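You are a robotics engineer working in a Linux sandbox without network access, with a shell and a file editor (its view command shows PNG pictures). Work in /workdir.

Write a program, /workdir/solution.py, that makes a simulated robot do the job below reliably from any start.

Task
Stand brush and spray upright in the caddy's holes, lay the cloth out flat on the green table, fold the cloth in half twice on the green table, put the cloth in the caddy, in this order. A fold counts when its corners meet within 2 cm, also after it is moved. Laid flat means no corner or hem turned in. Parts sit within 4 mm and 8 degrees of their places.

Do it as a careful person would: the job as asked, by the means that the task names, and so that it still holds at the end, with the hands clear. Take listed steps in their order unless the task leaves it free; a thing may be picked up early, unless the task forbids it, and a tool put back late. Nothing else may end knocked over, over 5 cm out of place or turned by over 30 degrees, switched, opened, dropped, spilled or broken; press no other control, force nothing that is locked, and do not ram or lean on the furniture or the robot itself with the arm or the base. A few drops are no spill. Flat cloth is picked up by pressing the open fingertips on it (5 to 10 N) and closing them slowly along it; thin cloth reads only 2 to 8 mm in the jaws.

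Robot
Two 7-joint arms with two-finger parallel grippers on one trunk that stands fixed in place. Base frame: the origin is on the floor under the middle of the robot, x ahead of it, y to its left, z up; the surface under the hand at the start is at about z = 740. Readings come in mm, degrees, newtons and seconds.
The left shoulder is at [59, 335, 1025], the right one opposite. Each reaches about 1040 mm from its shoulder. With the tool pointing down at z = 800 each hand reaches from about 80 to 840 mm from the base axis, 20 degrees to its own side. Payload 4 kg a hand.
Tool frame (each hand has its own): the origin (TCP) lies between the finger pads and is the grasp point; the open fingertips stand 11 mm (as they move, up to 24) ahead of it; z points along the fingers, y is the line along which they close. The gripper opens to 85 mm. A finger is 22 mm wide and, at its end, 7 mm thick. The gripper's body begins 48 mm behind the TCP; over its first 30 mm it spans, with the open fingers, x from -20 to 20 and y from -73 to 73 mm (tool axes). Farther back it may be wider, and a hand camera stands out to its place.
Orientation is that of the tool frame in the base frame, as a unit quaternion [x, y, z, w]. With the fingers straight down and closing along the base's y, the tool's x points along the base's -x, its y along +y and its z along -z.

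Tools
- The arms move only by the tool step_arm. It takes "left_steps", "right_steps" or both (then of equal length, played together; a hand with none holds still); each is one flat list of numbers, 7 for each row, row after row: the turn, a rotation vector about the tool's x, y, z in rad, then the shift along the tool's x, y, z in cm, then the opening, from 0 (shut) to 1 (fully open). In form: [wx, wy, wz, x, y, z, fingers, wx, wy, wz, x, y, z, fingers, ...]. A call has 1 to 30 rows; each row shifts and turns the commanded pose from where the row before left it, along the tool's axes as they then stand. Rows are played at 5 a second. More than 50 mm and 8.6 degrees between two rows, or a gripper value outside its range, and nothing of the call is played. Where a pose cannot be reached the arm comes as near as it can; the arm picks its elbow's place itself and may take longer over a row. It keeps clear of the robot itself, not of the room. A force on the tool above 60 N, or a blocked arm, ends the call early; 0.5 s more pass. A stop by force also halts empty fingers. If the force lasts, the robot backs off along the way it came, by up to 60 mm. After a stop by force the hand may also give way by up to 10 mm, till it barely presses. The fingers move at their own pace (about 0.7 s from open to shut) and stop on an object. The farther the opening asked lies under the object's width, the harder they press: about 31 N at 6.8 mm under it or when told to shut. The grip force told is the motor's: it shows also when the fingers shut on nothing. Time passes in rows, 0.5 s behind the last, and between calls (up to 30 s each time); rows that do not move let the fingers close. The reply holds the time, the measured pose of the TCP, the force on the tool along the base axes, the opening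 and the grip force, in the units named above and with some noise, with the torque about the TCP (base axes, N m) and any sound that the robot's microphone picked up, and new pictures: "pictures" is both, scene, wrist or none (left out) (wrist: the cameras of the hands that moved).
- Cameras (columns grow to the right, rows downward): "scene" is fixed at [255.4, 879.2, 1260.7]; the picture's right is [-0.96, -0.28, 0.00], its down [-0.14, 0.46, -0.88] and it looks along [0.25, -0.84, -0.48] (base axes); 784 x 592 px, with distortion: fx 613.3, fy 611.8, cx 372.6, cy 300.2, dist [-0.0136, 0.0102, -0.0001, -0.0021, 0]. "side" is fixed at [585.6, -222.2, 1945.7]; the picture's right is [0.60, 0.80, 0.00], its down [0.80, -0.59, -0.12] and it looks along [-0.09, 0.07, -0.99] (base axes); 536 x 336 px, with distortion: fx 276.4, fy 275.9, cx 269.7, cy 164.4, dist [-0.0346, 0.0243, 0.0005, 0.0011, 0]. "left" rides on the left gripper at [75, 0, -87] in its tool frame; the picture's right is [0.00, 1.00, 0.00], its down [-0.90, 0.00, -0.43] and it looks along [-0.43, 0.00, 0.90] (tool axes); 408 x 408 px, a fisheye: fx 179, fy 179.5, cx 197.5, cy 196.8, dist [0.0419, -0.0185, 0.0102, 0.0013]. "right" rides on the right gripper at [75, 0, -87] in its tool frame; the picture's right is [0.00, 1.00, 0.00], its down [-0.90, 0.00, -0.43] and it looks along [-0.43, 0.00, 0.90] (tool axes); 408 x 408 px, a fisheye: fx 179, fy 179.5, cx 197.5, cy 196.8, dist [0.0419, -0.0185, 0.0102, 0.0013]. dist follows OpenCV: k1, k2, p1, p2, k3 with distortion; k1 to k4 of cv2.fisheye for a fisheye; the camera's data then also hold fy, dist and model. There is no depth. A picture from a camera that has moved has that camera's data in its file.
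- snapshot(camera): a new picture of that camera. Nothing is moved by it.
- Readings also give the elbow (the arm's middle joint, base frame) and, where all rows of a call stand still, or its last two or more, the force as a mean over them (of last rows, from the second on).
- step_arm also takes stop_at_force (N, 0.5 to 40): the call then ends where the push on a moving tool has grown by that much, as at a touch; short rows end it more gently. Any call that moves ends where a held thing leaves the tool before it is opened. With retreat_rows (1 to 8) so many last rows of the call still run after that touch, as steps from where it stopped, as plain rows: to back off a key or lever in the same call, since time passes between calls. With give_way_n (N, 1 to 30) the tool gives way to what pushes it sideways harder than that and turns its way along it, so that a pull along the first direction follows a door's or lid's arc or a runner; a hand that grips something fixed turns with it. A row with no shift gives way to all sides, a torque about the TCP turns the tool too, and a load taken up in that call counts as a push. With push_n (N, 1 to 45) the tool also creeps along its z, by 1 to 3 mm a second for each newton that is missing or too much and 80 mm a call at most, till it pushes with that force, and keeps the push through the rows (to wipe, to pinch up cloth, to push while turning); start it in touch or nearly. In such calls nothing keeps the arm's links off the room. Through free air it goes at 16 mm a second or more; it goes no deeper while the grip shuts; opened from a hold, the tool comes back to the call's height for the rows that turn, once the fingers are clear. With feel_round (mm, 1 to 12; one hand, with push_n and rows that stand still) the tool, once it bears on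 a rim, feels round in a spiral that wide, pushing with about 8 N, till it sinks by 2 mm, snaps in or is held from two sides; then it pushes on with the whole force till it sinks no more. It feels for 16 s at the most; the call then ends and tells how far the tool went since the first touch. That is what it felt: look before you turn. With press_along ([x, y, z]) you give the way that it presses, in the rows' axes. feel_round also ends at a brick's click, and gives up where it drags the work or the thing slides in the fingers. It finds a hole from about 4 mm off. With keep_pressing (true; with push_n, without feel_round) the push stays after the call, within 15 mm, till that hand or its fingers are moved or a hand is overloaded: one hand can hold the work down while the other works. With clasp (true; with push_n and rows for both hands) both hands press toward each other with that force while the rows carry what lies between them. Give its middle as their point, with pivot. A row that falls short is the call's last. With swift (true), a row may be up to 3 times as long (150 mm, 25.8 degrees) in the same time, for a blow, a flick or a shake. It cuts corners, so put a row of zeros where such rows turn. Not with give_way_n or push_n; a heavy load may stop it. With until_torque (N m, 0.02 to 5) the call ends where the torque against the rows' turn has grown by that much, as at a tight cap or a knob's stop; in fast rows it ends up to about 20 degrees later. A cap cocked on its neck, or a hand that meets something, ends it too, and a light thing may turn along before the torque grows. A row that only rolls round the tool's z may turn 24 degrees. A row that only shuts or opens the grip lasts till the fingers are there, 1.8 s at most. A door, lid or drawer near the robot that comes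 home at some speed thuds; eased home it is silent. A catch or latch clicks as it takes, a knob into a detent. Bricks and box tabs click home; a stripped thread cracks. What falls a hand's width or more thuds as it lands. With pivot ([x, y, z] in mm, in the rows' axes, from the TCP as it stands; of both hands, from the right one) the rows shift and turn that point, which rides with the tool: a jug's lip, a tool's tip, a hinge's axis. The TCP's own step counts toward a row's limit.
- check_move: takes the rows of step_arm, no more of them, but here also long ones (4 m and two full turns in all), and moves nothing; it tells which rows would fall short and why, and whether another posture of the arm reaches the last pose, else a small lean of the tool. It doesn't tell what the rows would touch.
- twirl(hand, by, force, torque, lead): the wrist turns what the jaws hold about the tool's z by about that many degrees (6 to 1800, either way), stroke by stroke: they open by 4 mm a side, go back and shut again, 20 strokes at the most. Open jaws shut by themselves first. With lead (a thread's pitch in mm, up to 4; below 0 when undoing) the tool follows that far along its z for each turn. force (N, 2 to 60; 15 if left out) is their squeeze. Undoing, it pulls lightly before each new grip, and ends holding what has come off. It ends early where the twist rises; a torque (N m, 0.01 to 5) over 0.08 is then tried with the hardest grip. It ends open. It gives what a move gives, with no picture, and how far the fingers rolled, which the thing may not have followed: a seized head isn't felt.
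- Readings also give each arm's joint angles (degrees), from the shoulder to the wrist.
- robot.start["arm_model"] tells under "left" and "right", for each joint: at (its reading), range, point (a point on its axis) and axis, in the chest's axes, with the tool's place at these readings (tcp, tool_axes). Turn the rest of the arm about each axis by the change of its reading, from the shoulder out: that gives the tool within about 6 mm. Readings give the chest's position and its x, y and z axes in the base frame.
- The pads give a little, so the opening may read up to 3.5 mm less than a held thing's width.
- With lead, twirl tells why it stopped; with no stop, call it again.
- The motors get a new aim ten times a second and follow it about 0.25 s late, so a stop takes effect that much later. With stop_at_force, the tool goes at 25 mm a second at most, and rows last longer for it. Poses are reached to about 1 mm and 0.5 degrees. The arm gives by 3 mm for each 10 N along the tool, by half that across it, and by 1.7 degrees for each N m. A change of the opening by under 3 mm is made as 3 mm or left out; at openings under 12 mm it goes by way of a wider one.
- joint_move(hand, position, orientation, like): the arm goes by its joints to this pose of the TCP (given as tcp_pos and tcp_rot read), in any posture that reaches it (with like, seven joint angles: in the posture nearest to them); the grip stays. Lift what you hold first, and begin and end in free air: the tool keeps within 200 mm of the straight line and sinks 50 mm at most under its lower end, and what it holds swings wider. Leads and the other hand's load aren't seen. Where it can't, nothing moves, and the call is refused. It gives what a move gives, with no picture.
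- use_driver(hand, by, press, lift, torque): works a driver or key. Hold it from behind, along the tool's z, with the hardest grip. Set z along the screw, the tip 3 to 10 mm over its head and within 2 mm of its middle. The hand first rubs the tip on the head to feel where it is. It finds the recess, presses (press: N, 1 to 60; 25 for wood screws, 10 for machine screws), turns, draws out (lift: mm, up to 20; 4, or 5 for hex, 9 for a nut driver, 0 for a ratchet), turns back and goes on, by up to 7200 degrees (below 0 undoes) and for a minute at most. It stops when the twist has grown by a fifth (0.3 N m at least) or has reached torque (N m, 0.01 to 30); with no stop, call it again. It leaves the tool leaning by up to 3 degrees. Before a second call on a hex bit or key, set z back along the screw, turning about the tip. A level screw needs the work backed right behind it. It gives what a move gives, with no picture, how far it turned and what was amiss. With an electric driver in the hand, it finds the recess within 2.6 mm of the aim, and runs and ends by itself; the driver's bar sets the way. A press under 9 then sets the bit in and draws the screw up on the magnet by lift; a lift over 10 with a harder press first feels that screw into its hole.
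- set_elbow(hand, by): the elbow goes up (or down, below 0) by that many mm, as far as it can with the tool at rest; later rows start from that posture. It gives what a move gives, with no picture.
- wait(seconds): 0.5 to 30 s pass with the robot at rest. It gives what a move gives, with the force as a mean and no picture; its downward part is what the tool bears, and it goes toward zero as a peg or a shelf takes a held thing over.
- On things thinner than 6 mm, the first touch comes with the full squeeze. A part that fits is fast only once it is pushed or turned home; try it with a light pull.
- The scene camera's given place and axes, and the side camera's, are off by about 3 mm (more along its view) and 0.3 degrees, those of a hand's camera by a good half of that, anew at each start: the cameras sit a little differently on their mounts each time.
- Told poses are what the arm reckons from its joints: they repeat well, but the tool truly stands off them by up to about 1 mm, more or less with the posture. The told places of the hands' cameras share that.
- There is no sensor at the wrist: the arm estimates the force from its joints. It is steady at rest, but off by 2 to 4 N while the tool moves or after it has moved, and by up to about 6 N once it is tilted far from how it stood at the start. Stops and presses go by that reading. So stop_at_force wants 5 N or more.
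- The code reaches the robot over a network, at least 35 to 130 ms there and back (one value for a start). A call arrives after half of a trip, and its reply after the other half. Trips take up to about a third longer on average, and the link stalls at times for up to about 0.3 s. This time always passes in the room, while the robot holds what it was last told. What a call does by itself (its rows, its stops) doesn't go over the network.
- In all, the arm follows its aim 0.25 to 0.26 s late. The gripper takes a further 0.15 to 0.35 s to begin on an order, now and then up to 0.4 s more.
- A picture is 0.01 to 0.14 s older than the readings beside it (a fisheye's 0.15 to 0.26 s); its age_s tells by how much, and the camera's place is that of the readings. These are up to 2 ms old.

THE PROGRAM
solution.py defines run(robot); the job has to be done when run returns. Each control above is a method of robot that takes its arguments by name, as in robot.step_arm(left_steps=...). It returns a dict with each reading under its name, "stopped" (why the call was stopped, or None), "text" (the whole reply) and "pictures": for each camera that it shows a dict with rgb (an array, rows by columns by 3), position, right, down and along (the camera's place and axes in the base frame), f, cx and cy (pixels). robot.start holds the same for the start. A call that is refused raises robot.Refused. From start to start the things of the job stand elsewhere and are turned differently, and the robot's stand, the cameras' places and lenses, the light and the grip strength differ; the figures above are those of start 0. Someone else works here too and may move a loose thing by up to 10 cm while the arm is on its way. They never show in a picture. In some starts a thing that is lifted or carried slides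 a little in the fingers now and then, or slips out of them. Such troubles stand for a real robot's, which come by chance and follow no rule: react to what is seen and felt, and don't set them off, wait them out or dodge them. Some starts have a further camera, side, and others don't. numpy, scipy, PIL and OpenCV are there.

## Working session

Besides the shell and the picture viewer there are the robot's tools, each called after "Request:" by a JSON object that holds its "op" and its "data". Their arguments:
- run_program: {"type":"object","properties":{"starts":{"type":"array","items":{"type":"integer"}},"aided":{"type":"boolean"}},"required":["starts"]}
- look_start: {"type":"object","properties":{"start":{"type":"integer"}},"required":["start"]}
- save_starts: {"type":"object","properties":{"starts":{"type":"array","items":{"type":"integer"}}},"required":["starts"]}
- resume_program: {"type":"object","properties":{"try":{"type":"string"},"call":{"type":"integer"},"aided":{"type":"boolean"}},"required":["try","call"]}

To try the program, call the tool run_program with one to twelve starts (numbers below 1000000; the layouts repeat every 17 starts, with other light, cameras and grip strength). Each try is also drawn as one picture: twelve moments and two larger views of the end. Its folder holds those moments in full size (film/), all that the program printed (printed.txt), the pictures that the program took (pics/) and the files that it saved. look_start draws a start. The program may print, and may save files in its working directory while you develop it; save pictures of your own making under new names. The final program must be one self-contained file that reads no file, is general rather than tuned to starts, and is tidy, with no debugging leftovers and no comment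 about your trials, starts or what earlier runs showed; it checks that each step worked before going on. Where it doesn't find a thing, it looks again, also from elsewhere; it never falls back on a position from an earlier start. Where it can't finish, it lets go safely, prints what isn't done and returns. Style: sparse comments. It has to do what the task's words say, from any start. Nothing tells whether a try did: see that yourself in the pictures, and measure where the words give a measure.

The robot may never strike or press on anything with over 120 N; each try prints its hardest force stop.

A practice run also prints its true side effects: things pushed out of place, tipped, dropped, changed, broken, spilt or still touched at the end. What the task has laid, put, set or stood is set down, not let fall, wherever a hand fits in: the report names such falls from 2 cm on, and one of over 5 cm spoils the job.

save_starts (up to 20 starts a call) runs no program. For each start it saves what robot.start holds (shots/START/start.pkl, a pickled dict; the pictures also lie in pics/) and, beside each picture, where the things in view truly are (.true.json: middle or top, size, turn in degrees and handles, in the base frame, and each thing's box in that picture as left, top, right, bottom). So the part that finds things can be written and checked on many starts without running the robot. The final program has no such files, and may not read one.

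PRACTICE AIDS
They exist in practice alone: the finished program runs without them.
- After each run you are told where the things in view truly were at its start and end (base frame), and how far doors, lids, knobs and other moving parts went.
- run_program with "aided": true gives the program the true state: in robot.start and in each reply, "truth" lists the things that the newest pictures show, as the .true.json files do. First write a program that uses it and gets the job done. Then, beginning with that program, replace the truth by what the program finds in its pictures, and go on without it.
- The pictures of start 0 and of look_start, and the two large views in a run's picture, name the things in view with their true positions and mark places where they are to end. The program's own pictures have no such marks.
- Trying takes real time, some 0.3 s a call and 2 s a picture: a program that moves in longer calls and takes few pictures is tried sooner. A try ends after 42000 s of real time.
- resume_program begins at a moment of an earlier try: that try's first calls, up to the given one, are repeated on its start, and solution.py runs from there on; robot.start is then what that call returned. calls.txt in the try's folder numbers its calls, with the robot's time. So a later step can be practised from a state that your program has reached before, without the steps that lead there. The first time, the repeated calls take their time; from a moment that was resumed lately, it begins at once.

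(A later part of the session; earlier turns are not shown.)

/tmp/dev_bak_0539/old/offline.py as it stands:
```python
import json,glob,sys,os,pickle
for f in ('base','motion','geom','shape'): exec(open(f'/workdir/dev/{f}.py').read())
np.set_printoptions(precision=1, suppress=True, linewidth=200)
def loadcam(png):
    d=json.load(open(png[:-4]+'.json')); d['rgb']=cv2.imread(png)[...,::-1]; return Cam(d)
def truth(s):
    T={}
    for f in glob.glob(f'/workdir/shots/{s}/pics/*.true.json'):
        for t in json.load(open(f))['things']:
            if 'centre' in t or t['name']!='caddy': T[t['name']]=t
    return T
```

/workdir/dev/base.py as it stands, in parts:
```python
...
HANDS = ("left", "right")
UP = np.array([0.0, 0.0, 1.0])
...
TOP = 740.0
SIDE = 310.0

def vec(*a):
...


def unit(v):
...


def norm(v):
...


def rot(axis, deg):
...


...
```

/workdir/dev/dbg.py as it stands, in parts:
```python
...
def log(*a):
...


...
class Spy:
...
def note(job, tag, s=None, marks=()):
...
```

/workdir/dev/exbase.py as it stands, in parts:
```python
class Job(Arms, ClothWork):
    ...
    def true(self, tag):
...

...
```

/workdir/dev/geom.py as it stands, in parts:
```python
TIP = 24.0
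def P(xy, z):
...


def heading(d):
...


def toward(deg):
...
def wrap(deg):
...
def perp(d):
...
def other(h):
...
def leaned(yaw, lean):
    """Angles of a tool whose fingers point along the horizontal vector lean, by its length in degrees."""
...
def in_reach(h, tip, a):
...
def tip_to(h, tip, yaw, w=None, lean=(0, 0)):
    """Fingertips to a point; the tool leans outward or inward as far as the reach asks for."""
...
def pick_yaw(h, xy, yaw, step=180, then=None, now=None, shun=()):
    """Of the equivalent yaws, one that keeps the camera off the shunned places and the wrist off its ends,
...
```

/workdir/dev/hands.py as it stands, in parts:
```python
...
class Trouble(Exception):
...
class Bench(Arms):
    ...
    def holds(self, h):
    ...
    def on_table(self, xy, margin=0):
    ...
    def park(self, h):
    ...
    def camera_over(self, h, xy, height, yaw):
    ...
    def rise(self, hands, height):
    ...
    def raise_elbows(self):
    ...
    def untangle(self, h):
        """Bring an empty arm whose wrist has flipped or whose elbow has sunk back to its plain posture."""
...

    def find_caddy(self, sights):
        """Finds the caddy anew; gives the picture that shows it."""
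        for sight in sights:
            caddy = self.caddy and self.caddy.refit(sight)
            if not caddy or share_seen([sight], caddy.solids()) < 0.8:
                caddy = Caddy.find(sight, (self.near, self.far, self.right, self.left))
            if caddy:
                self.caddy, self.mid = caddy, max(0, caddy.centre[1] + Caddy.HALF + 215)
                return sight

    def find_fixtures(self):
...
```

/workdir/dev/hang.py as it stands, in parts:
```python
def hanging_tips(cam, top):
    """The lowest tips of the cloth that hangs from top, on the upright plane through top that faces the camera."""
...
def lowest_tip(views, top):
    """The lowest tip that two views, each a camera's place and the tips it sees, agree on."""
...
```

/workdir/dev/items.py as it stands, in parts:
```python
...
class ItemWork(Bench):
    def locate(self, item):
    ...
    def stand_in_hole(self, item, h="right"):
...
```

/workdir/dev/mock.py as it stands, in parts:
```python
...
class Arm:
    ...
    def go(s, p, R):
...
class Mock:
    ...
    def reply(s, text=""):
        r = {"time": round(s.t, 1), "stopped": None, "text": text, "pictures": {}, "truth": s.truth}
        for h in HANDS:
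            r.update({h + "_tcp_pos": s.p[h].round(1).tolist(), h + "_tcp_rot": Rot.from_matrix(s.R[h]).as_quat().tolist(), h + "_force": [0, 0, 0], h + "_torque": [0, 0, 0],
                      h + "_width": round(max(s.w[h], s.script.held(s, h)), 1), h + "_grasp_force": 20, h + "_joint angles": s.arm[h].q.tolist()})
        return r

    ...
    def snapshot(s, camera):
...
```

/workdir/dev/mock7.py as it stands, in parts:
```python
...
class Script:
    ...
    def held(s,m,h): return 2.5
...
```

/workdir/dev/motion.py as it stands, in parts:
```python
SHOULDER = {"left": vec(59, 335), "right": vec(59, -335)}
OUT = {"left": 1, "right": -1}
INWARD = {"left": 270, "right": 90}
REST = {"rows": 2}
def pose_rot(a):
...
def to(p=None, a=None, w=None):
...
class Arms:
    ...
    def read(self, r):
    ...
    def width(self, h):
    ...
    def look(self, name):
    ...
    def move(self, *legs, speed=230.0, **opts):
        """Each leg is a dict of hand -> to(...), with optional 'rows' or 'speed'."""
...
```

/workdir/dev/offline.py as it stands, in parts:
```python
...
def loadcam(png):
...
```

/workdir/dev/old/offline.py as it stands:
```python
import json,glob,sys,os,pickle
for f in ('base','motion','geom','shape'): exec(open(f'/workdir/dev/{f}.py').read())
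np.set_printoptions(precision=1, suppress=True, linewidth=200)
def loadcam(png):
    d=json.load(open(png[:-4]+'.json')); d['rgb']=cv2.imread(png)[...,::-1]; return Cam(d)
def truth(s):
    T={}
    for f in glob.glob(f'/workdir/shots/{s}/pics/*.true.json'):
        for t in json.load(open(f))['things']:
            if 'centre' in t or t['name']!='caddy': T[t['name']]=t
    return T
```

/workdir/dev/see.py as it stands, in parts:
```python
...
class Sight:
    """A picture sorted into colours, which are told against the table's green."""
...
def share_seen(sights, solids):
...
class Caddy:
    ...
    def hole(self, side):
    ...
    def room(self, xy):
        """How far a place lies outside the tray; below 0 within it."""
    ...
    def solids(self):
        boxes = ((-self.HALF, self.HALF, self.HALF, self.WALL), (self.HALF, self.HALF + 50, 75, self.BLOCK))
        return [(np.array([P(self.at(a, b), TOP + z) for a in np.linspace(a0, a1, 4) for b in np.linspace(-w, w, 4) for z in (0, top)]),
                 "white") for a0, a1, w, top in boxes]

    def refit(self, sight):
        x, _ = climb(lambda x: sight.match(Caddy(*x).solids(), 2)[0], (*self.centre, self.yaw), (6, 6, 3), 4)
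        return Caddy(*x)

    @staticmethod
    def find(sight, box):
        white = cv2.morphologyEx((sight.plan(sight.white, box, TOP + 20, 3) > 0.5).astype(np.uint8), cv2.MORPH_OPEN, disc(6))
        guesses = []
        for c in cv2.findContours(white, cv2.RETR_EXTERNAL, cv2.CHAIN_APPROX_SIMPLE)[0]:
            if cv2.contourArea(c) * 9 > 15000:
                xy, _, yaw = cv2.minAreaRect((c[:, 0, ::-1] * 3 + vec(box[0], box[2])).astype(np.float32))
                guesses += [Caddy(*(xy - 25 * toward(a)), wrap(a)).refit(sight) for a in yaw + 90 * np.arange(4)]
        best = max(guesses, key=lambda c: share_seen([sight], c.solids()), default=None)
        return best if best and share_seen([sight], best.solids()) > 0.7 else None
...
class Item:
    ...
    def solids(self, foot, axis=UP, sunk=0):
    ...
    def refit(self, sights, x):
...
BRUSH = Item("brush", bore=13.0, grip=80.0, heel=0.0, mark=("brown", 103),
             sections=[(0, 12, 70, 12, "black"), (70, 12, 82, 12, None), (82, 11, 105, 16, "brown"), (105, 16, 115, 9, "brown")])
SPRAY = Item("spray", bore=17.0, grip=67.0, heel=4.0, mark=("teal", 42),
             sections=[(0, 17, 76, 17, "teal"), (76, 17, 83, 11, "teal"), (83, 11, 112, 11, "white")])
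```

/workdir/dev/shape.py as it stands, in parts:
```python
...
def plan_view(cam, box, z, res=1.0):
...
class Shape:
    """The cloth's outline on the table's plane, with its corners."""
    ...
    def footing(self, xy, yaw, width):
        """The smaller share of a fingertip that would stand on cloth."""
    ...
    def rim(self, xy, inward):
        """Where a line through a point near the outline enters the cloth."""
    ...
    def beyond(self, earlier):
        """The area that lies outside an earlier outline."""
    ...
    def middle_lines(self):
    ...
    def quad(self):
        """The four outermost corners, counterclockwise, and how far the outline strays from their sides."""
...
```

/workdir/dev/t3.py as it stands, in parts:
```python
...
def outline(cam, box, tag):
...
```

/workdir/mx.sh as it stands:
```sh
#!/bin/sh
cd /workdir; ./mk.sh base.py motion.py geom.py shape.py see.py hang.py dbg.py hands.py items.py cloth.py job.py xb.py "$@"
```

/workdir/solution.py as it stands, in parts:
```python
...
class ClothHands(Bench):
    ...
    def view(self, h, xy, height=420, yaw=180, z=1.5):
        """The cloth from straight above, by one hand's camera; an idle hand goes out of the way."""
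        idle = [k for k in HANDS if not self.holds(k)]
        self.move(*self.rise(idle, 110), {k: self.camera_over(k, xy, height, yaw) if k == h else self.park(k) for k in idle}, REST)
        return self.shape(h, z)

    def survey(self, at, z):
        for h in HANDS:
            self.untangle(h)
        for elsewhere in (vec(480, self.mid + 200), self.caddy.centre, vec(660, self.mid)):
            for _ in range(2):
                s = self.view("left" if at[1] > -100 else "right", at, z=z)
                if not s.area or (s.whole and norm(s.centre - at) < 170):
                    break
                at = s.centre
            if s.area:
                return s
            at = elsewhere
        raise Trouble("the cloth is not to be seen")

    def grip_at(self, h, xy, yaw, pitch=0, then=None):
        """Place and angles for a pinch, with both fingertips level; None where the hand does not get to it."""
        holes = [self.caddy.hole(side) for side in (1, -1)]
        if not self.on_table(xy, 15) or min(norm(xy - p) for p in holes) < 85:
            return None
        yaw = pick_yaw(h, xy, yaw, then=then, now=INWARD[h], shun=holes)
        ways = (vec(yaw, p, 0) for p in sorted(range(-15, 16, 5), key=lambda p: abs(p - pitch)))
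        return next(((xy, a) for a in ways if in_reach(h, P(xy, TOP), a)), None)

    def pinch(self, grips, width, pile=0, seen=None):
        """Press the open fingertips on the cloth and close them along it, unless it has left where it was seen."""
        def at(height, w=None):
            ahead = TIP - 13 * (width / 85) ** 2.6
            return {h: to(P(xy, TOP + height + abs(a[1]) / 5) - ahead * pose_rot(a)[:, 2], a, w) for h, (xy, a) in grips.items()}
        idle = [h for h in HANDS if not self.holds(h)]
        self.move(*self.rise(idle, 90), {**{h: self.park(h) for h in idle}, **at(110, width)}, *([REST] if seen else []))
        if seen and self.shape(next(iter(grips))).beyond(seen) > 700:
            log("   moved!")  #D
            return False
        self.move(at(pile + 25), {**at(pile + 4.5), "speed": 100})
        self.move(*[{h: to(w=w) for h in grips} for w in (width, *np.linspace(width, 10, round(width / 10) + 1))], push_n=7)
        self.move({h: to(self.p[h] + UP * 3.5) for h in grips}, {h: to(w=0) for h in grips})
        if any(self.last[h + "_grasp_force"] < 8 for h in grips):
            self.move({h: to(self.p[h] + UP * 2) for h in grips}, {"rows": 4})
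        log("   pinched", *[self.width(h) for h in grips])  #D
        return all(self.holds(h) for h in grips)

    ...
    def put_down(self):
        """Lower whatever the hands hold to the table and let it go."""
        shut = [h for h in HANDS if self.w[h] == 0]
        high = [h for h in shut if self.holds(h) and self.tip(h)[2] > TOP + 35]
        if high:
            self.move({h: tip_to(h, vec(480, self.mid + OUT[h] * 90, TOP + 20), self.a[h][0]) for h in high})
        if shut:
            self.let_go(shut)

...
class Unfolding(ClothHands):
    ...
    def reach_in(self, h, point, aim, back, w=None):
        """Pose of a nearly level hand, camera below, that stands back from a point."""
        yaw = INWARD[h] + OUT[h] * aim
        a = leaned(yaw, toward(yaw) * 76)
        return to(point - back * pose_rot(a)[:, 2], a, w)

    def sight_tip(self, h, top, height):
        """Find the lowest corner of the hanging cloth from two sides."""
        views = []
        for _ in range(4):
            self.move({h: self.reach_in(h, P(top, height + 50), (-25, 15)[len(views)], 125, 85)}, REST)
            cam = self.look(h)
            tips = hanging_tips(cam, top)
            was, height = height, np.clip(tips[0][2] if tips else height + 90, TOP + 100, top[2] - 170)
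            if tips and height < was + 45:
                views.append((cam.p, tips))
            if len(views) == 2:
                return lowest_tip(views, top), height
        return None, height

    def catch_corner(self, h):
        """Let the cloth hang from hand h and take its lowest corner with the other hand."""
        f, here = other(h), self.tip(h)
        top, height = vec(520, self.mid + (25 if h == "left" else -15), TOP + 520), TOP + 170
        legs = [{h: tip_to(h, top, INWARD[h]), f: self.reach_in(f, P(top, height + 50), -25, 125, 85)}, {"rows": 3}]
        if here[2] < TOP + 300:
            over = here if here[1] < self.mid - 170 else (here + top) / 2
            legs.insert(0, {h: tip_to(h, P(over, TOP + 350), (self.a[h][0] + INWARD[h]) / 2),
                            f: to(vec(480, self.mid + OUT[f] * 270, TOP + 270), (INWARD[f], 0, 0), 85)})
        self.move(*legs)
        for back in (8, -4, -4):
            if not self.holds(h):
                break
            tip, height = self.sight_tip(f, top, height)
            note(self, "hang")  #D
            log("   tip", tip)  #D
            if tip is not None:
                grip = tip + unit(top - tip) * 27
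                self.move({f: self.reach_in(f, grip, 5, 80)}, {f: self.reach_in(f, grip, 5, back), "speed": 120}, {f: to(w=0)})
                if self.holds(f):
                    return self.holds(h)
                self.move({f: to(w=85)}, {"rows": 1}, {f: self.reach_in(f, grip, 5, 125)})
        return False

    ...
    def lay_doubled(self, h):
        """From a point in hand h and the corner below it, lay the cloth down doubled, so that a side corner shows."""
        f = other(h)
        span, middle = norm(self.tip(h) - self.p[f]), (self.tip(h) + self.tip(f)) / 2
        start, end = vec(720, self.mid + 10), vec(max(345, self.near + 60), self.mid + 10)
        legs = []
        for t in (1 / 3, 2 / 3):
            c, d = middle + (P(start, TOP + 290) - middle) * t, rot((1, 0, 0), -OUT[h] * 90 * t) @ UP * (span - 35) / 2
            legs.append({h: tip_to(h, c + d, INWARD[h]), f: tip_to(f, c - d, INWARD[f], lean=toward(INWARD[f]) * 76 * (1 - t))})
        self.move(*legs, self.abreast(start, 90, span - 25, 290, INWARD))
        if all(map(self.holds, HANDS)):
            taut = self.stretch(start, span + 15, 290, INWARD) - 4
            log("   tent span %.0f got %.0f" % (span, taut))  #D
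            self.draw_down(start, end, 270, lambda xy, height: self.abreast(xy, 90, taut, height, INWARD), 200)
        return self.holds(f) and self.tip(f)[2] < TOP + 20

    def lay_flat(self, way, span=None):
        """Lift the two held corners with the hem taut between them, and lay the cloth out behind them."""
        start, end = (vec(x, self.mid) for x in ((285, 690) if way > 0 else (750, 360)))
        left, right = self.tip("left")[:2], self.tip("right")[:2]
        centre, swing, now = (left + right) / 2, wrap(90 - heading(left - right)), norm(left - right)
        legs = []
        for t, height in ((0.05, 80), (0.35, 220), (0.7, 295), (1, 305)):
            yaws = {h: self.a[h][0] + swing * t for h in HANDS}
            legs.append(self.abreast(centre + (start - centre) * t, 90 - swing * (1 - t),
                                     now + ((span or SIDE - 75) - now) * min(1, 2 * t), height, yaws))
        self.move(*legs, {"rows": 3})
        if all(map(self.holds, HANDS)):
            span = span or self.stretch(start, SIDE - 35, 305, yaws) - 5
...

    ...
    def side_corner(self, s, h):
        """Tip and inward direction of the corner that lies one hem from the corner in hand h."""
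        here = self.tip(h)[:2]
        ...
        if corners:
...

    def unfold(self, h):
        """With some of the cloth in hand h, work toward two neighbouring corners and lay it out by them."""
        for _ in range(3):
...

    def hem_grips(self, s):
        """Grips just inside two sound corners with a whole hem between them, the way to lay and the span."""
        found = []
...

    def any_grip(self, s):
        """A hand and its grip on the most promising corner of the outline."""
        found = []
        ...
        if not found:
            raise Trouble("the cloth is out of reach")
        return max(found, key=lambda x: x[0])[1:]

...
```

```bash
cd /workdir; for f in runs/00[57]*/log.txt; do grep -H -B2 'left the tool' $f | sed 's/j\[[^]]*\]//g; s/runs.//; s/.log.txt//; s/; the commanded.*//' | cut -c1-230; done | head -50; grep -B1 -A1 'left the tool' runs/003_start1/printed.txt | cut -c1-200
```

```text
005_start14-  #32 t=82.2 {'push_n': 7} | l [358.2, -7.7, 765.7] F[-0.8, 0.0, 6.0] w5.9 g0.3 
005_start14-  #33 t=83.5  | l [357.7, -7.1, 765.5] F[-0.2, 0.1, 3.0] w1.7 g21.6 
005_start14:  #34 t=87.9  | l [237.5, 112.7, 1068.8] F[-0.1, 0.4, -1.4] w0.0 g13.2  | r [257.5, -130.8, 1068.3] F[0.6, -0.1, -0.6] w2.0 g23.0  stopped in row 20 (left hand): the held thing left the tool
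005_start4-  #16 t=35.7 {'stop_at_force': 5} | l [275.3, 185.5, 1044.7] F[-2.0, 0.7, -0.8] w2.4 g17.6  | r [275.5, -186.3, 1044.0] F[-1.3, 0.4, -0.6] w0.8 g18.1 
005_start4-   stretch from 312 to 372 of 372
005_start4:  #17 t=38.9  | l [609.7, 182.9, 767.9] F[-2.1, 0.3, 0.5] w2.4 g18.0  | r [610.5, -181.4, 769.3] F[-1.4, -1.3, 0.6] w0.0 g12.6  stopped in row 12 (right hand): the held thing left the tool
005_start6-  #31 t=73.5 {'push_n': 7} | r [356.7, 25.0, 765.8] F[-2.8, 1.7, 5.2] w6.4 g0.1 
005_start6-  #32 t=75.3  | r [356.4, 25.0, 766.2] F[-1.3, 1.9, 1.4] w2.4 g22.0 
005_start6:  #33 t=78.8  | l [224.4, 161.5, 1044.8] F[-0.3, 0.7, 0.7] w0.0 g7.3  | r [223.9, -160.8, 1043.9] F[-0.2, 2.1, -0.3] w2.4 g22.4  stopped in row 14 (left hand): the held thing left the tool
007_start10-  #4 t=10.2 {'push_n': 7} | l [450.6, 151.7, 767.5] F[0.7, 1.0, 7.8] w9.3 g5.1 
007_start10-  #5 t=16.1  | l [450.2, 151.4, 768.6] F[1.0, -0.2, 2.0] w8.1 g2.6 
007_start10:  #6 t=17.4  | l [476.5, 124.2, 909.9] F[0.2, -1.0, -0.5] w0.0 g7.8  | r [444.2, -298.9, 1013.2] F[0.9, -1.5, -1.9] w85.2 g0.1  stopped in row 4 (left hand): the held thing left the tool
007_start7-  #44 t=100.0  | l [474.4, 2.9, 765.9] F[-1.9, -1.6, 0.3] w1.6 g41.1 
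007_start7-  #45 t=103.0  | l [300.5, 115.1, 1074.2] F[-2.6, -2.2, -0.2] w0.0 g40.5  | r [299.1, -115.9, 1073.9] F[-0.3, 0.3, -1.4] w1.9 g40.7 
007_start7:  #46 t=104.8  | r [443.0, -111.8, 858.3] F[-1.0, 0.9, -0.5] w1.9 g40.9  stopped in row 7 (left hand): the held thing left the tool
007_start8-  #38 t=84.9  | l [399.0, 330.0, 1030.3] F[2.1, -3.0, -1.2] w41.5 g3.1 
007_start8-  #39 t=88.2  | r [443.5, -87.9, 804.0] F[-5.1, 29.5, 22.1] w2.0 g36.0 
007_start8:  #40 t=89.7  | r [442.0, -109.8, 820.1] F[-0.5, 0.5, 0.2] w29.9 g0.0  stopped in row 4 (left hand): the held thing left the tool
    e corners [[502.0, 111.0, 1192.0], [408.0, 124.0, 935.0], [507.0, 87.0, 799.0], [454.0, 69.0, 941.0]] c [475.0, 110.0, 1003.0] top 1213.0 open 0.11
turn t=18.8 stop= stopped in row 12 (left hand): the held thing left the tool; the commanded pose is now the measured one | l p=[483.1, 121.9, 1234.7] F=[-0.9, -1.0, -0.3] w=0.0 g=22.4 | r p=[480.1, -
    f corners [[443.0, -6.0, 775.0], [445.0, 53.0, 747.0], [512.0, 113.0, 741.0], [546.0, 92.0, 746.0]] c [493.0, 101.0, 760.0] top 816.0 open 0.19
```

```bash
cd /workdir; cat dev/offline.py | head -30; python3 - <<'E'
import json,glob,sys,cv2,numpy as np
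exec(open('dev/base.py').read()+open('dev/motion.py').read()+open('dev/geom.py').read())
sys.path.insert(0,'dev')
for k in range(17):
    TT={t['name']:t for f in glob.glob(f'/workdir/shots/{k}/pics/*.true.json') for t in json.load(open(f))['things']}
    print(k,TT['green table']['top'],end='; ')
E
```

```text
import json,glob,sys,os,pickle
for f in ('base','motion','geom','shape','see'): exec(open(f'/workdir/dev/{f}.py').read())
np.set_printoptions(precision=1, suppress=True, linewidth=200)
def loadcam(png):
    d=json.load(open(png[:-4]+'.json')); d['rgb']=cv2.imread(png)[...,::-1]; return Cam(d)
def truth(s):
    T={}
    for f in glob.glob(f'/workdir/shots/{s}/pics/*.true.json'):
        for t in json.load(open(f))['things']:
            if 'centre' in t or t['name']!='caddy': T[t['name']]=t
    return T
def pic_of(d,call):
    snaps=[int(l.split()[0]) for l in open(d+'/calls.txt') if l.strip().endswith('snapshot')]
    pics=[p for p in sorted(glob.glob(d+'/pics/*.png'),key=lambda p:int(os.path.basename(p).split('_')[0])) if not os.path.basename(p).startswith('000')]
    return pics[snaps.index(call)]
0 [535.0, -40.0, 740.0]; 1 [585.0, 10.0, 740.0]; 2 [535.0, -40.0, 740.0]; 3 [585.0, -40.0, 740.0]; 4 [585.0, -40.0, 740.0]; 5 [535.0, -140.0, 740.0]; 6 [535.0, -40.0, 740.0]; 7 [585.0, -40.0, 740.0]; 8 [535.0, -40.0, 740.0]; 9 [535.0, -40.0, 740.0]; 10 [535.0, -40.0, 740.0]; 11 [635.0, -90.0, 740.0]; 12 [535.0, -40.0, 740.0]; 13 [585.0, -90.0, 740.0]; 14 [535.0, -90.0, 740.0]; 15 [535.0, 10.0, 740.0]; 16 [585.0, -90.0, 740.0]; 
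```

```bash
cd /workdir; python3 - <<'E'
exec(open('dev/offline.py').read())
ims=[]
for d in ('runs/016_start26','runs/016_start32','runs/016_start24','runs/016_start28'):
    ps=sorted(glob.glob(d+'/pics/*.png'))
    p=[q for q in ps if 'left' in q and not os.path.basename(q).startswith('000')][0]
    cam=loadcam(p); print(p,cam.p)
    im=plan_view(cam,(50,330,-100,400),740).astype(np.uint8)[::-1,::-1,::-1].copy()
    for x in range(100,330,20): cv2.putText(im,str(x),(2,329-x+4),0,0.35,(0,0,255),1); cv2.line(im,(30,329-x),(45,329-x),(0,0,255),1)
    ims.append(im)
    p=[q for q in ps if 'scene' in q][0]
    im=plan_view(loadcam(p),(50,330,-100,400),740).astype(np.uint8)[::-1,::-1,::-1].copy()
    for x in range(100,330,20): cv2.putText(im,str(x),(2,329-x+4),0,0.35,(0,0,255),1); cv2.line(im,(30,329-x),(45,329-x),(0,0,255),1)
    ims.append(im)
cv2.imwrite('/tmp/m.png',np.vstack([np.hstack(ims[k:k+2]) for k in range(0,8,2)]))
E
```

```text
runs/016_start26/pics/006_left.png [ 500.1  200.9 1208. ]
runs/016_start32/pics/007_left.png [ 500.6  199.9 1210.9]
runs/016_start24/pics/007_left.png [ 501.2  200.4 1211.8]
runs/016_start28/pics/007_left.png [ 500.8  199.4 1211.8]
```

View /tmp/m.png

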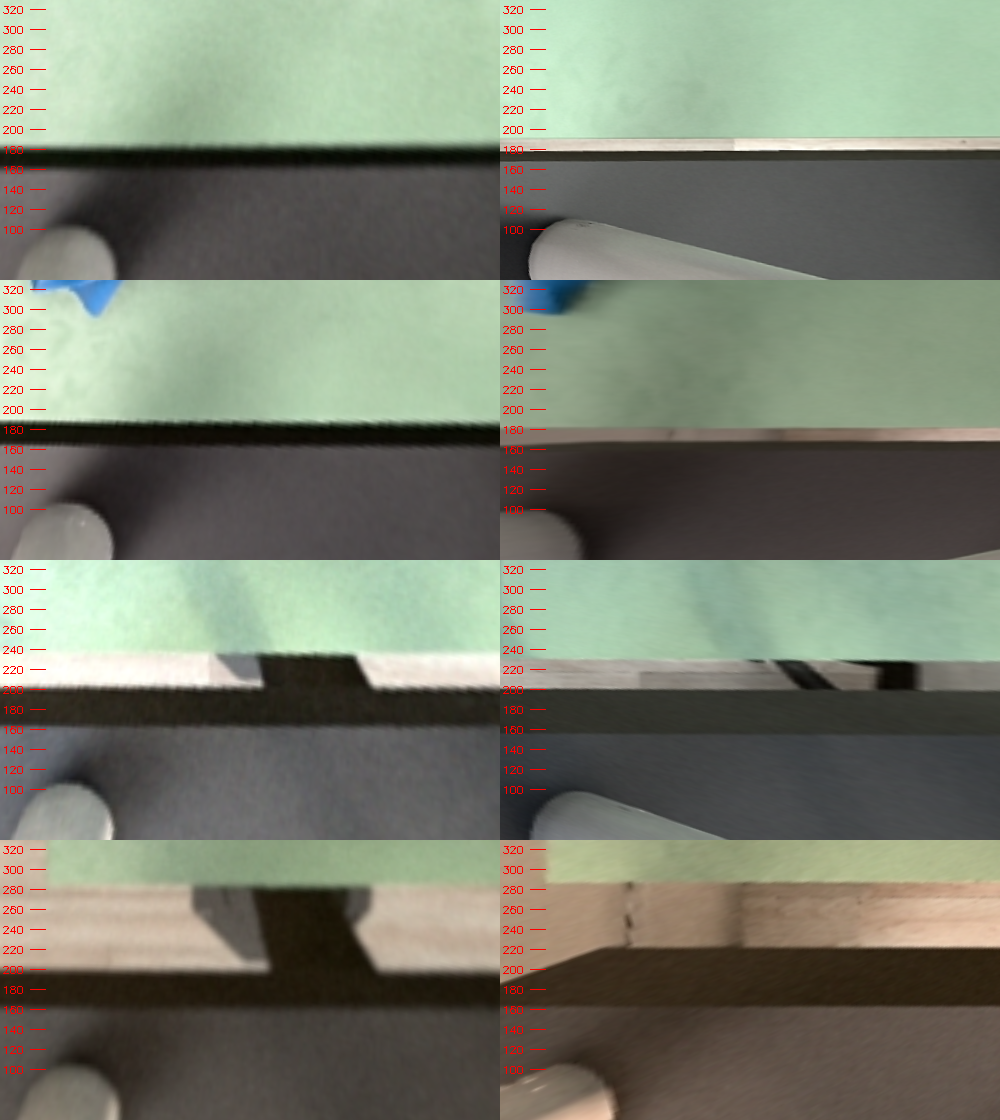

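```bash
cd /workdir/dev; cp cloth.py old/cloth_016.py; cp job.py old/job_016.py; sed -i 's/^SIDE = 310.0/SIDE = 315.0/' base.py; cat > cloth.py <<'E'


# ---------------------------------------------------------------- handling the cloth

class Edge:
    """A stretch of the cloth between both hands."""

    def __init__(self, arms, apart=0):
        left, right = (arms.tip(h)[:2] for h in HANDS)
        self.centre, self.span, self.apart = (left + right) / 2, norm(left - right), apart
        self.line = 90 + wrap(heading(left - right) - 90)
        self.yaws = {h: arms.a[h][0] - self.line for h in HANDS}

    def at(self, centre, height, roll=0, line=90, span=None):
        """Leg that holds it level, the left hand toward line, with the wrists rolled ahead and leaning apart."""
        d = toward(line)
        return {h: tip_to(h, P(centre + OUT[h] * d * (span or self.span) / 2, TOP + height), self.yaws[h] + line,
                          lean=perp(d) * roll - OUT[h] * d * self.apart) for h in HANDS}

    def lift(self, goal, height, span=None):
        """Legs that raise it and square it up on the way to a place."""
        return [self.at(self.centre + (goal - self.centre) * t, height * share, line=self.line + (90 - self.line) * t,
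                        span=self.span + ((span or self.span) - self.span) * min(1, 2 * t))
                for t, share in ((0.03, 0.3), (0.15, 0.85), (0.4, 1), (0.7, 1), (1, 1))]


class ClothHands(Bench):
    def shape(self, h, z=1.5):
        return Shape(self.look(h), (self.near - 40, self.far, self.right, self.left + 40), TOP + z)

    def view(self, h, xy, height=420, yaw=180, z=1.5):
        """The cloth from straight above, by one hand's camera; an idle hand goes out of the way."""
        idle = [k for k in HANDS if not self.holds(k)]
        self.move(*self.rise(idle, 110), {k: self.camera_over(k, xy, height, yaw) if k == h else self.park(k) for k in idle}, REST)
        return self.shape(h, z)

    def survey(self, at, z):
        for h in HANDS:
            self.untangle(h)
        for elsewhere in (vec(480, self.mid + 200), self.caddy.centre, vec(660, self.mid)):
            for _ in range(2):
                s = self.view("left" if at[1] > -100 else "right", at, z=z)
                if not s.area or (s.whole and norm(s.centre - at) < 130):
                    break
                at = s.centre
            if s.area:
                self.find_caddy([Sight(self.look("right"))], again=True)
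                return s
            at = elsewhere
        raise Trouble("the cloth is not to be seen")

    def grip_at(self, h, xy, yaw, pitch=0, then=None, step=180):
        """Place and angles for a pinch, with both fingertips level; None where the hand does not get to it."""
        holes = [self.caddy.hole(side) for side in (1, -1)]
        if not self.on_table(xy, 15) or min(norm(xy - p) for p in holes) < 85:
            return None
        yaw = pick_yaw(h, xy, yaw, step, then, INWARD[h], holes)
        ways = (vec(yaw, pitch + p, 0) for p in sorted(range(-15, 16, 5), key=abs))
        return next(((xy, a) for a in ways if in_reach(h, P(xy, TOP), a)), None)

    def pinch(self, grips, width, pile=0, seen=None):
        """Press the open fingertips on the cloth and close them along it, unless it has left where it was seen."""
        def at(height, w=None):
            ahead = TIP - 13 * (width / 85) ** 2.6
            return {h: to(P(xy, TOP + height + abs(a[1]) / 5) - ahead * pose_rot(a)[:, 2], a, w) for h, (xy, a) in grips.items()}
        idle = [h for h in HANDS if not self.holds(h)]
        self.move(*self.rise(idle, 90), {**{h: self.park(h) for h in idle}, **at(110, width)}, *([REST] if seen else []))
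        if seen and self.shape(next(iter(grips))).beyond(seen) > 700:
            log("   moved!")  #D
            return False
        self.move(at(pile + 22), {**at(pile + 4), "speed": 100})
        widths = (width, width, *np.linspace(width, 10 + 0.75 * pile, round(width / 8) + 1))
        self.move(*[{h: to(w=w) for h in grips} for w in widths], push_n=7)
        self.move({h: to(self.p[h] + UP * 3.5) for h in grips}, {h: to(w=0) for h in grips})
        if any(self.last[h + "_grasp_force"] < 8 for h in grips):
            self.move({h: to(self.p[h] + UP * 2) for h in grips}, {"rows": 4})
        log("   pinched", *[self.width(h) for h in grips])  #D
        return all(self.holds(h) for h in grips)

    def let_go(self, hands, width=26):
        self.move({h: to(w=width) for h in hands}, {"rows": 2}, {h: to(self.p[h] - self.R[h][:, 2] * 55) for h in hands}, speed=120)

    def put_down(self):
        """Lower whatever the hands hold to the table and let it go."""
        shut = [h for h in HANDS if self.w[h] == 0]
        high = [h for h in shut if self.holds(h) and self.tip(h)[2] > TOP + 30]
        if high:
            self.move(*self.rise(shut, 110), {h: tip_to(h, vec(480, self.mid + OUT[h] * 90, TOP + 20), self.a[h][0]) for h in high})
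        if shut:
            self.let_go(shut)

    def draw(self, edge, path, speed, y=0):
        """Take an edge through places (from the table's near edge, height, roll); tells whether it is still held."""
        if all(map(self.holds, HANDS)):
            self.move(*[edge.at(vec(self.near + x, self.mid + y), *pose) for x, *pose in path], speed=speed)
        return all(map(self.holds, HANDS))

    @staticmethod
    def comb(hang, roll=0):
        """A path that draws a hanging hem over the table's near edge, so that no corner lands pointing ahead."""
        return [(-62, hang + 20, roll), (-60, hang + 2, roll), (-25, hang - 42, roll), (60, hang - 53, roll)]


class Unfolding(ClothHands):
    tried, relaid = (), 0

    def reach_in(self, h, point, aim, back, w=None):
        """Pose of a nearly level hand, camera below, that stands back from a point."""
        yaw = INWARD[h] + OUT[h] * aim
        a = leaned(yaw, toward(yaw) * 76)
        return to(point - back * pose_rot(a)[:, 2], a, w)

    def sight_tip(self, h, top, height):
        """Find the lowest corner of the hanging cloth from two sides."""
        views = []
        for _ in range(4):
            self.move({h: self.reach_in(h, P(top, height + 50), (-25, 15)[len(views)], 125, 85)}, REST)
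            cam = self.look(h)
            tips = hanging_tips(cam, top)
            was, height = height, np.clip(tips[0][2] if tips else height + 90, TOP + 100, top[2] - 170)
            if tips and height < was + 45:
                views.append((cam.p, tips))
            if len(views) == 2:
                return lowest_tip(views, top), height
        return None, height

    def catch_corner(self, h):
        """Let the cloth hang from hand h and take its lowest corner with the other hand."""
        f, here = other(h), self.tip(h)
        top, height = vec(520, self.mid + (25 if h == "left" else -15), TOP + 520), TOP + 170
        legs = [{h: tip_to(h, top, INWARD[h]), f: self.reach_in(f, P(top, height + 50), -25, 125, 85)}, {"rows": 3}]
        if here[2] < TOP + 300:
            over = here if here[1] < self.mid - 170 else (here + top) / 2
            legs.insert(0, {h: tip_to(h, P(over, TOP + 350), (self.a[h][0] + INWARD[h]) / 2),
                            f: to(vec(480, self.mid + OUT[f] * 270, TOP + 270), (INWARD[f], 0, 0), 85)})
        self.move(*legs)
        for back in (8, -4, -4):
            if not self.holds(h):
                break
            tip, height = self.sight_tip(f, top, height)
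            note(self, "hang")  #D
            log("   tip", tip)  #D
            if tip is not None:
                grip = tip + unit(top - tip) * 27
                self.move({f: self.reach_in(f, grip, 5, 80)}, {f: self.reach_in(f, grip, 5, back), "speed": 120}, {f: to(w=0)})
                if self.holds(f):
                    return self.holds(h)
                self.move({f: to(w=85)}, {"rows": 1}, {f: self.reach_in(f, grip, 5, 125)})
        return False

    def stretch(self, edge, centre, height, most):
        """Move the hands apart till the edge is taut, and take that for its span."""
        self.move(edge.at(centre, height, span=most), stop_at_force=5, speed=25)
        edge.span = Edge(self).span - 5
        log("   taut", edge.span, "of", most)  #D

    def lay_doubled(self, h):
        """From a point in hand h and the corner below it, lay the cloth down doubled, so that a side corner shows."""
        f, edge = other(h), Edge(self)
        edge.yaws = {k: INWARD[k] - 90 for k in HANDS}
        span, middle = norm(self.tip(h) - self.p[f]), (self.tip(h) + self.tip(f)) / 2
        start, end = vec(720, self.mid + 10), vec(max(345, self.near + 60), self.mid + 10)
        legs = []
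        for t in (1 / 3, 2 / 3):
            c, d = middle + (P(start, TOP + 290) - middle) * t, rot((1, 0, 0), -OUT[h] * 90 * t) @ UP * (span - 35) / 2
            legs.append({h: tip_to(h, c + d, INWARD[h]), f: tip_to(f, c - d, INWARD[f], lean=toward(INWARD[f]) * 76 * (1 - t))})
        self.move(*legs, edge.at(start, 290, span=span - 25))
        if all(map(self.holds, HANDS)):
            self.stretch(edge, start, 290, span + 15)
            self.move(*[edge.at(start + (end - start) * t, z) for t, z in ((0.2, 256), (0.53, 147), (0.86, 41), (1, 6))], speed=200)
        return self.holds(f) and self.tip(f)[2] < TOP + 20

    def lay_flat(self, way, span=None):
        """Lift the two held corners with the hem taut between them, and lay the cloth out behind them."""
        edge = Edge(self)
        start = vec(self.near + 60 if way > 0 else 770, self.mid)
        self.move(*edge.lift(start, 315, span or SIDE - 80), {"rows": 2})
        if span:
            edge.span = span
        elif all(map(self.holds, HANDS)):
            self.stretch(edge, start, 315, SIDE - 40)
        if way > 0:
            path = self.comb(278) + [(190, 175), (290, 70), (340, 26)]
        else:
            path = [(x - self.near, z) for x, z in ((765, 285), (680, 258), (550, 160), (430, 65), (375, 26))]
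        # The hem hangs below the fingers: a step back lays it down pointing outward.
        if self.draw(edge, path, 200) and self.draw(edge, [(path[-1][0] - 28 * way, 4)], 80) and span:
            spread = ((0, 0), (0, 0), (0, 0), *((w / 2, w) for w in (14, 24, 33, 41, 47, 52, 56)), (36, 56), (45, 56), (54, 56), (62, 56))
            self.move(*[{h: to(self.p[h] + vec(way * x, 0, 0), w=w) for h in HANDS} for x, w in spread], push_n=6)

    def corner_grip(self, s, h, tip, inward, then=None):
        depth = next((d for d in range(28, 58, 2) if s.footing(tip + inward * d, heading(inward), 40) > 0.7), 58)
        return self.grip_at(h, tip + inward * depth, heading(inward), then=then)

    def side_corner(self, s, h):
        """Tip and inward direction of the corner that lies one hem from the corner in hand h."""
        here = self.tip(h)[:2]
        corners = [q for q in s.corners if q.worth > 0.3 and SIDE - 75 < norm(here - q.tip) < SIDE
                   and max(side @ unit(here - q.tip) for side in q.sides) > 0.9 and q.tip[0] > s.c[:, 0].max() - 25]
        if corners:
            best = max(corners, key=lambda q: q.worth)
            return best.tip, best.inward
        tip = s.c[s.c[:, 0] > s.c[:, 0].max() - 3].mean(0)
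        return (tip, vec(-1, 0)) if 190 < norm(here - tip) < SIDE + 5 and tip[0] > here[0] + 100 else None

    def unfold(self, h):
        """With some of the cloth in hand h, work toward two neighbouring corners and lay it out by them."""
        for _ in range(3):
            f = other(h)
            if not self.catch_corner(h):
                return
            if norm(self.tip(h) - self.p[f]) < 290:
                self.move({h: to(w=40)}, {"rows": 2}, {h: self.park(h)})
            elif self.lay_doubled(h):
                self.let_go([h], 30)
                s = self.view(h, vec(self.tip(f)[0] + 150, self.mid + OUT[h] * 20), 330, 180 + OUT[h] * 45)
                corner = s.area and self.side_corner(s, f)
                grip = corner and self.corner_grip(s, h, *corner, then=(self.comb_place(h), OUT[h] * 50))
                note(self, "tent", s, [grip] if grip else [])  #D
                if grip:
                    return self.pinch({h: grip}, 40) and self.lay_flat(1)
            else:
                return
            h = f

    def comb_place(self, h):
        return vec(self.near - 60, self.mid + OUT[h] * 140)

    def hem_grips(self, s):
        """Grips just inside two sound corners with a whole hem between them, the way to lay and the span."""
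        found = []
        for p, q in ((p, q) for p in s.corners for q in s.corners if min(p.worth, q.worth) > 0.4):
            d, length = unit(q.tip - p.tip), norm(q.tip - p.tip)
            if not SIDE - 32 < length < SIDE + 12 or p.sides[0] @ d < 0.95 or q.sides[1] @ d > -0.95:
                continue
            way = 1 if d[1] > -0.2 else -1
            line, grips = 90 + wrap(heading(d * way) - 90), {}
            for h, c, along, across in (("right" if way > 0 else "left", p, *p.sides), ("left" if way > 0 else "right", q, *q.sides[::-1])):
                later = self.comb_place(h) if way > 0 else vec(375, self.mid + OUT[h] * 140)
                grips[h] = self.grip_at(h, c.tip + along * 14 + across * 30, line, then=(later, 90 - line))
            if all(grips.values()):
                worth = p.worth * q.worth + 0.1 * way + 0.05 * abs(d[1]) - max(0, SIDE - 4 - length) / 60
                found.append((worth, grips, way, np.clip(length, SIDE - 8, SIDE) - 28))
        return max(found, key=lambda x: x[0])[1:] if found else None

    def any_grip(self, s):
        """A hand and its grip on the most promising corner of the outline."""
        found = []
        spots = [(q.tip, q.inward, q.worth + 0.1 * q.seen + norm(q.tip - s.centre) / 500) for q in s.corners]
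        for tip, inward, worth in spots + [(s.centre + (28, 0), vec(-1, 0), -0.5)]:
            for h in HANDS:
                grip = self.corner_grip(s, h, tip, inward)
                if grip and abs(self.caddy.room(grip[0]) + 2) > 40:
                    again = sum(norm(grip[0] - xy) < 25 for xy in self.tried)
                    found.append((worth - norm(grip[0] - SHOULDER[h]) / 3000 - 0.5 * again, h, grip))
        if not found:
            raise Trouble("the cloth is out of reach")
        return max(found, key=lambda x: x[0])[1:]

    def open_out(self, s):
        hem = self.hem_grips(s) if self.relaid < 4 and s.area > 0.62 * SIDE ** 2 else None
        self.relaid = self.relaid + 1 if hem else 0
        if hem:
            note(self, "relay%d" % hem[1], s, hem[0].values())  #D
            if self.pinch(hem[0], 40):
                self.lay_flat(*hem[1:])
        else:
            h, grip = self.any_grip(s)
            self.tried += (grip[0],)
            note(self, "first", s, [grip])  #D
            if self.pinch({h: grip}, 40, 10 * (self.caddy.room(grip[0]) < 0)):
                self.unfold(h)


class Folding(ClothHands):
    def halve(self, s):
        """Pinch both ends of the middle line, lift the cloth till it hangs doubled and lay it down so."""
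        ends = max(s.middle_lines(), key=lambda ends: ends[0][1] - ends[1][1])
        d = unit(ends[0] - ends[1])
        grips = {h: self.grip_at(h, s.rim(p, -OUT[h] * d) - OUT[h] * d * 13, heading(d), then=(self.comb_place(h), 90 - heading(d)))
                 for h, p in zip(HANDS, ends)}
        note(self, "halve", s, [g for g in grips.values() if g])  #D
        if not all(grips.values()):
            return self.open_out(s)
        if self.pinch(grips, 40, 0, s):
            edge = Edge(self)
            self.move(*edge.lift(vec(self.near + 40, self.mid), 175))
            self.draw(edge, self.comb(142, 18) + [(150, 45, 25), (240, 12, 30)], 140)

    def quarter(self, s):
        ends = max(s.middle_lines(), key=lambda ends: ends[0][0] - ends[1][0])
        d = unit(ends[0] - ends[1])
        grips = {h: self.grip_at(h, s.rim(p, -OUT[h] * d) - OUT[h] * d * 17, heading(d) + 180, -12 * OUT[h], step=360)
                 for h, p in zip(HANDS, ends)}
        note(self, "quarter", s, [g for g in grips.values() if g])  #D
        if not all(grips.values()):
            return self.open_out(s)
        if self.pinch(grips, 64, 3, s):
            edge = Edge(self, 12)
            self.move(edge.at(edge.centre, 120, line=edge.line), *edge.lift(vec(self.near + 60, self.mid + 20), 170)[1:], speed=180)
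            self.draw(edge, self.comb(130, 22) + [(120, 42, 38), (180, 18, 45)], 130, 20)
            self.facing = 0

    def stow(self, s, h="right"):
        """Pinch the last fold and tow the packet by it, round to the tray and over its wall."""
        fold, back = max(s.middle_lines(), key=lambda ends: (ends[0] - ends[1]) @ toward(self.facing))
        d, caddy = unit(fold - back), self.caddy
        grip = self.grip_at(h, s.rim(fold, -d) - d * 23, heading(d) + 270, step=360)
        note(self, "stow", s, [grip] if grip else [])  #D
        if not grip:
            return self.open_out(s)
        if not self.pinch({h: grip}, 64, 8, s):
            return
        here = grip[0]
        route = [(caddy.at(0, caddy.HALF + 35), 70, 0), (caddy.at(0, caddy.HALF - 40), 70, 10), (caddy.at(0, -55), 22, 30)]
        if d @ unit(route[0][0] - here) < 0.7:
            route = [(here + d * 65 - perp(d) * 25, 30, 0), (here + d * 85 - perp(d) * 90, 35, 0), (caddy.at(45, caddy.HALF + 85), 45, 0)] + route
        tail, legs = here - d * 90, []
        for xy, height, roll in route:
            for p in np.linspace(here, xy, 12):
                tail = p + unit(tail - p) * 90
            here, ahead = xy, unit(xy - tail)
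            legs.append({h: tip_to(h, P(xy, TOP + height), heading(ahead) + 270, lean=-ahead * roll)})
        self.move(*legs[:-3], legs[-3], speed=110)  #D
        self.robot.snapshot(camera="scene"); note(self, "wall")  #D
        legs = legs[-2:]  #D
        self.move(*legs, speed=110)
        self.facing = self.a[h][0] - 270
E
python3 - <<'E'
s=open('cloth.py').read()
a=s.index('    def comb_place(self, h):'); b=s.index('    def hem_grips')
blk=s[a:b]; s=s[:a]+s[b:]
s=s.replace('    @staticmethod\n    def comb(',blk+'    @staticmethod\n    def comb(')
open('cloth.py','w').write(s)
s=open('hands.py').read()
s=s.replace('''    def find_caddy(self, sights):
        """Finds the caddy anew; gives the picture that shows it."""
        for sight in sights:
            caddy = self.caddy and self.caddy.refit(sight)
''','''    def find_caddy(self, sights, again=False):
        """Finds the caddy anew, or with again only where it seems moved; gives the picture that shows it."""
        for sight in sights:
            if again and share_seen([sight], self.caddy.solids()) > 0.85:
                return sight
            caddy = self.caddy and self.caddy.refit(sight)
''')
open('hands.py','w').write(s)
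E
cat > job.py <<'E'


# ---------------------------------------------------------------- the job

class Job(ItemWork, Unfolding, Folding):
    STEPS = ("stand the brush in the caddy", "stand the spray in the caddy", "lay the cloth out flat",
             "fold the cloth in half", "fold the cloth a second time", "put the cloth in the caddy")
    done = 0

    def stage(self, s):
        """How many of the cloth's four steps its outline bears out."""
        corners, stray = s.quad()
        sides = np.sort(np.linalg.norm(corners - np.roll(corners, 1, 0), axis=1))
        skew = abs(norm(corners[0] - corners[2]) - norm(corners[1] - corners[3]))
        tc = np.array(self.robot.cloth["own_corners"]) if self.robot.cloth else np.zeros((4, 3))  #D
        gaps = np.sort([norm(tc[i] - tc[j]) for i in range(4) for j in range(i)]).round()  #D
        log("   stage? area %.3f stray %.1f skew %.1f whole %s" % (s.area / SIDE ** 2, stray, skew, s.whole), sides, "gaps", gaps, "open", self.robot.cloth and self.robot.cloth["lies_open"])  #D
        if not s.whole:
            return 0
        if sides[0] > SIDE - 15 and s.area > 0.955 * SIDE ** 2 and stray < 8 and skew < 15:
            return 1
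        if sides[0] > 142 and sides[1] < 167 and SIDE - 18 < sides[2] and sides[3] < SIDE + 12 and stray < 10:
            return 2
        if sides[0] > 135 and sides[3] < 171 and stray < 20:
            return 4 if all(self.caddy.room(p) < 0 for p in corners) else 3
        return 0

    def stand_items(self):
        self.raise_elbows()
        self.find_fixtures()
        self.places = {item: self.locate(item) for item in (BRUSH, SPRAY)}
        sights = self.sights
        for item in self.places:
            self.sights = sights
            self.stand_in_hole(item)
            self.done += 1

    def do_cloth(self, stage=0):
        at = vec(480, self.mid + 120 * (not stage))
        for _ in range(30):
            s = self.survey(at, (1.5, 3, 6, 10)[stage])
            seen = self.stage(s)
            stage = seen if seen <= stage + 1 else 0
            self.done = 2 + stage
            if stage == 4 or self.robot.t > 400:  #D
                note(self, "end%d" % stage, s)  #D
                return  #D
            if stage == 4:
                return
            (self.open_out, self.halve, self.quarter, self.stow)[stage](s)
            self.put_down()
            at = (vec(self.near + 270, self.mid), vec(self.near + 180, self.mid), vec(self.near + 130, self.mid + 20), self.caddy.centre)[stage]
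        raise Trouble("the cloth would not take its shape")


def run(robot):
    robot = Spy(robot)  #D
    job = Job(robot)
    try:
        job.stand_items()
        job.do_cloth()
    except Trouble as e:
        log("TROUBLE", e)
    log("end real", _time.time() - _T0, "t", robot.t, "done", job.done)  #D
E
cat mock.py | head -90
```

```text
"""Kinematic stand-in for the robot, to catch coding errors and unreachable poses before a real try."""
import pickle, sys, os, math, numpy as np, cv2
from scipy.spatial.transform import Rotation as Rot
HANDS = ("left", "right")


class Arm:
    def __init__(s, m):
        s.m = {k: np.array(v, float) for k, v in m.items()}
        s.q = s.m["at"].copy()

    def fk(s, q):
        R, t, pts, axs = np.eye(3), np.array([0, 0, 1024.7]), [], []
        for i in range(7):
            p, a = s.m["point"][i], s.m["axis"][i]
            pts.append(R @ p + t); axs.append(R @ a)
            Ri = Rot.from_rotvec(a / np.linalg.norm(a) * math.radians(q[i] - s.m["at"][i])).as_matrix()
            t = t + R @ (p - Ri @ p); R = R @ Ri
        return R @ s.m["tcp"] + t, R @ s.m["tool_axes"].T, np.array(pts), np.array(axs)

    def go(s, p, R):
        for it in range(40):
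            P, Q, pts, axs = s.fk(s.q)
            e = np.r_[p - P, 300 * Rot.from_matrix(R @ Q.T).as_rotvec()]
            if np.abs(e).max() < 0.3: break
            J = np.r_[np.cross(axs, P - pts).T, 300 * axs.T]
            lo, hi = s.m["range"].T
            free = np.where(np.minimum(s.q - lo, hi - s.q) < 8, 0.1, 1.0)
            Jw = J * free
            dq = free * (Jw.T @ np.linalg.solve(Jw @ Jw.T + 30 * np.eye(6), e))
            s.q = np.clip(s.q + np.degrees(dq) / max(1, np.abs(np.degrees(dq)).max() / 6), lo, hi)
        s.pts = np.array([pts[1], pts[3], pts[5], P - 60 * Q[:, 2]])
        return np.linalg.norm(e[:3]), np.degrees(np.linalg.norm(e[3:]) / 300)


def gap(a, b):
    t = np.linspace(0, 1, 15)[:, None]
    A = np.concatenate([a[i] + (a[i + 1] - a[i]) * t for i in range(3)]); B = np.concatenate([b[i] + (b[i + 1] - b[i]) * t for i in range(3)])
    return np.linalg.norm(A[:, None] - B, axis=2).min() - 92


class Mock:
    class Refused(Exception): pass

    def __init__(s, k, Cam, script):
        s.start = pickle.load(open(f"/workdir/shots/{k}/start.pkl", "rb"))
        s.Cam, s.script, s.t, s.n = Cam, script, 0, 0
        s.arm = {h: Arm(s.start["arm_model"][h]) for h in HANDS}
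        s.p = {h: np.array(s.start[h + "_tcp_pos"], float) for h in HANDS}
        s.R = {h: Rot.from_quat(s.start[h + "_tcp_rot"]).as_matrix() for h in HANDS}
        s.w = {h: 85.0 for h in HANDS}
        for h in HANDS: s.arm[h].go(s.p[h], s.R[h])
        s.truth = None

    def reply(s, text=""):
        r = {"time": round(s.t, 1), "stopped": None, "text": text, "pictures": {}, "truth": s.truth}
        for h in HANDS:
            r.update({h + "_tcp_pos": s.p[h].round(1).tolist(), h + "_tcp_rot": Rot.from_matrix(s.R[h]).as_quat().tolist(), h + "_force": [0, 0, 0], h + "_torque": [0, 0, 0],
                      h + "_width": round(max(s.w[h], s.script.held(s, h)), 1), h + "_grasp_force": 20, h + "_joint angles": s.arm[h].q.tolist()})
        return r

    def step_arm(s, left_steps=None, right_steps=None, **o):
        rows = {h: np.reshape(x, (-1, 7)) for h, x in zip(HANDS, (left_steps, right_steps)) if x is not None}
        n = {len(x) for x in rows.values()}
        assert len(n) == 1 and 1 <= max(n) <= 30
        text = []
        for i in range(max(n)):
            for h, x in rows.items():
                k = 3 if o.get("swift") else 1
                assert np.linalg.norm(x[i, 3:6]) <= 5 * k and np.linalg.norm(x[i, :3]) <= math.radians(8.6 * k) and 0 <= x[i, 6] <= 1, (h, i, x[i])
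                s.p[h] = s.p[h] + s.R[h] @ x[i, 3:6] * 10
                s.R[h] = s.R[h] @ Rot.from_rotvec(x[i, :3]).as_matrix()
                s.w[h] = x[i, 6] * 85
                e = s.arm[h].go(s.p[h], s.R[h])
                if e[0] > 2 or e[1] > 1: text.append(f"MOCK {h} row {i} short {e[0]:.0f} mm {e[1]:.0f} deg")
            g = gap(s.arm["left"].pts, s.arm["right"].pts)
            if g < 25: text.append(f"MOCK row {i} arms gap {g:.0f}")
        s.t += max(n) * 0.2 + 0.6
        return s.reply("\n".join(text[:1] + text[1:][-1:]))

    def wait(s, seconds):
        s.t += seconds
        return s.reply()

    def snapshot(s, camera):
        pic = dict(s.start["pictures"][camera])
        if camera in HANDS:
            R = s.R[camera]
            pic.update(position=s.p[camera] + R @ [75, 0, -87], right=R @ [0, 1, 0], down=R @ [-0.9, 0, -0.43], along=R @ [-0.43, 0, 0.9])
            cam = s.Cam(pic)
```

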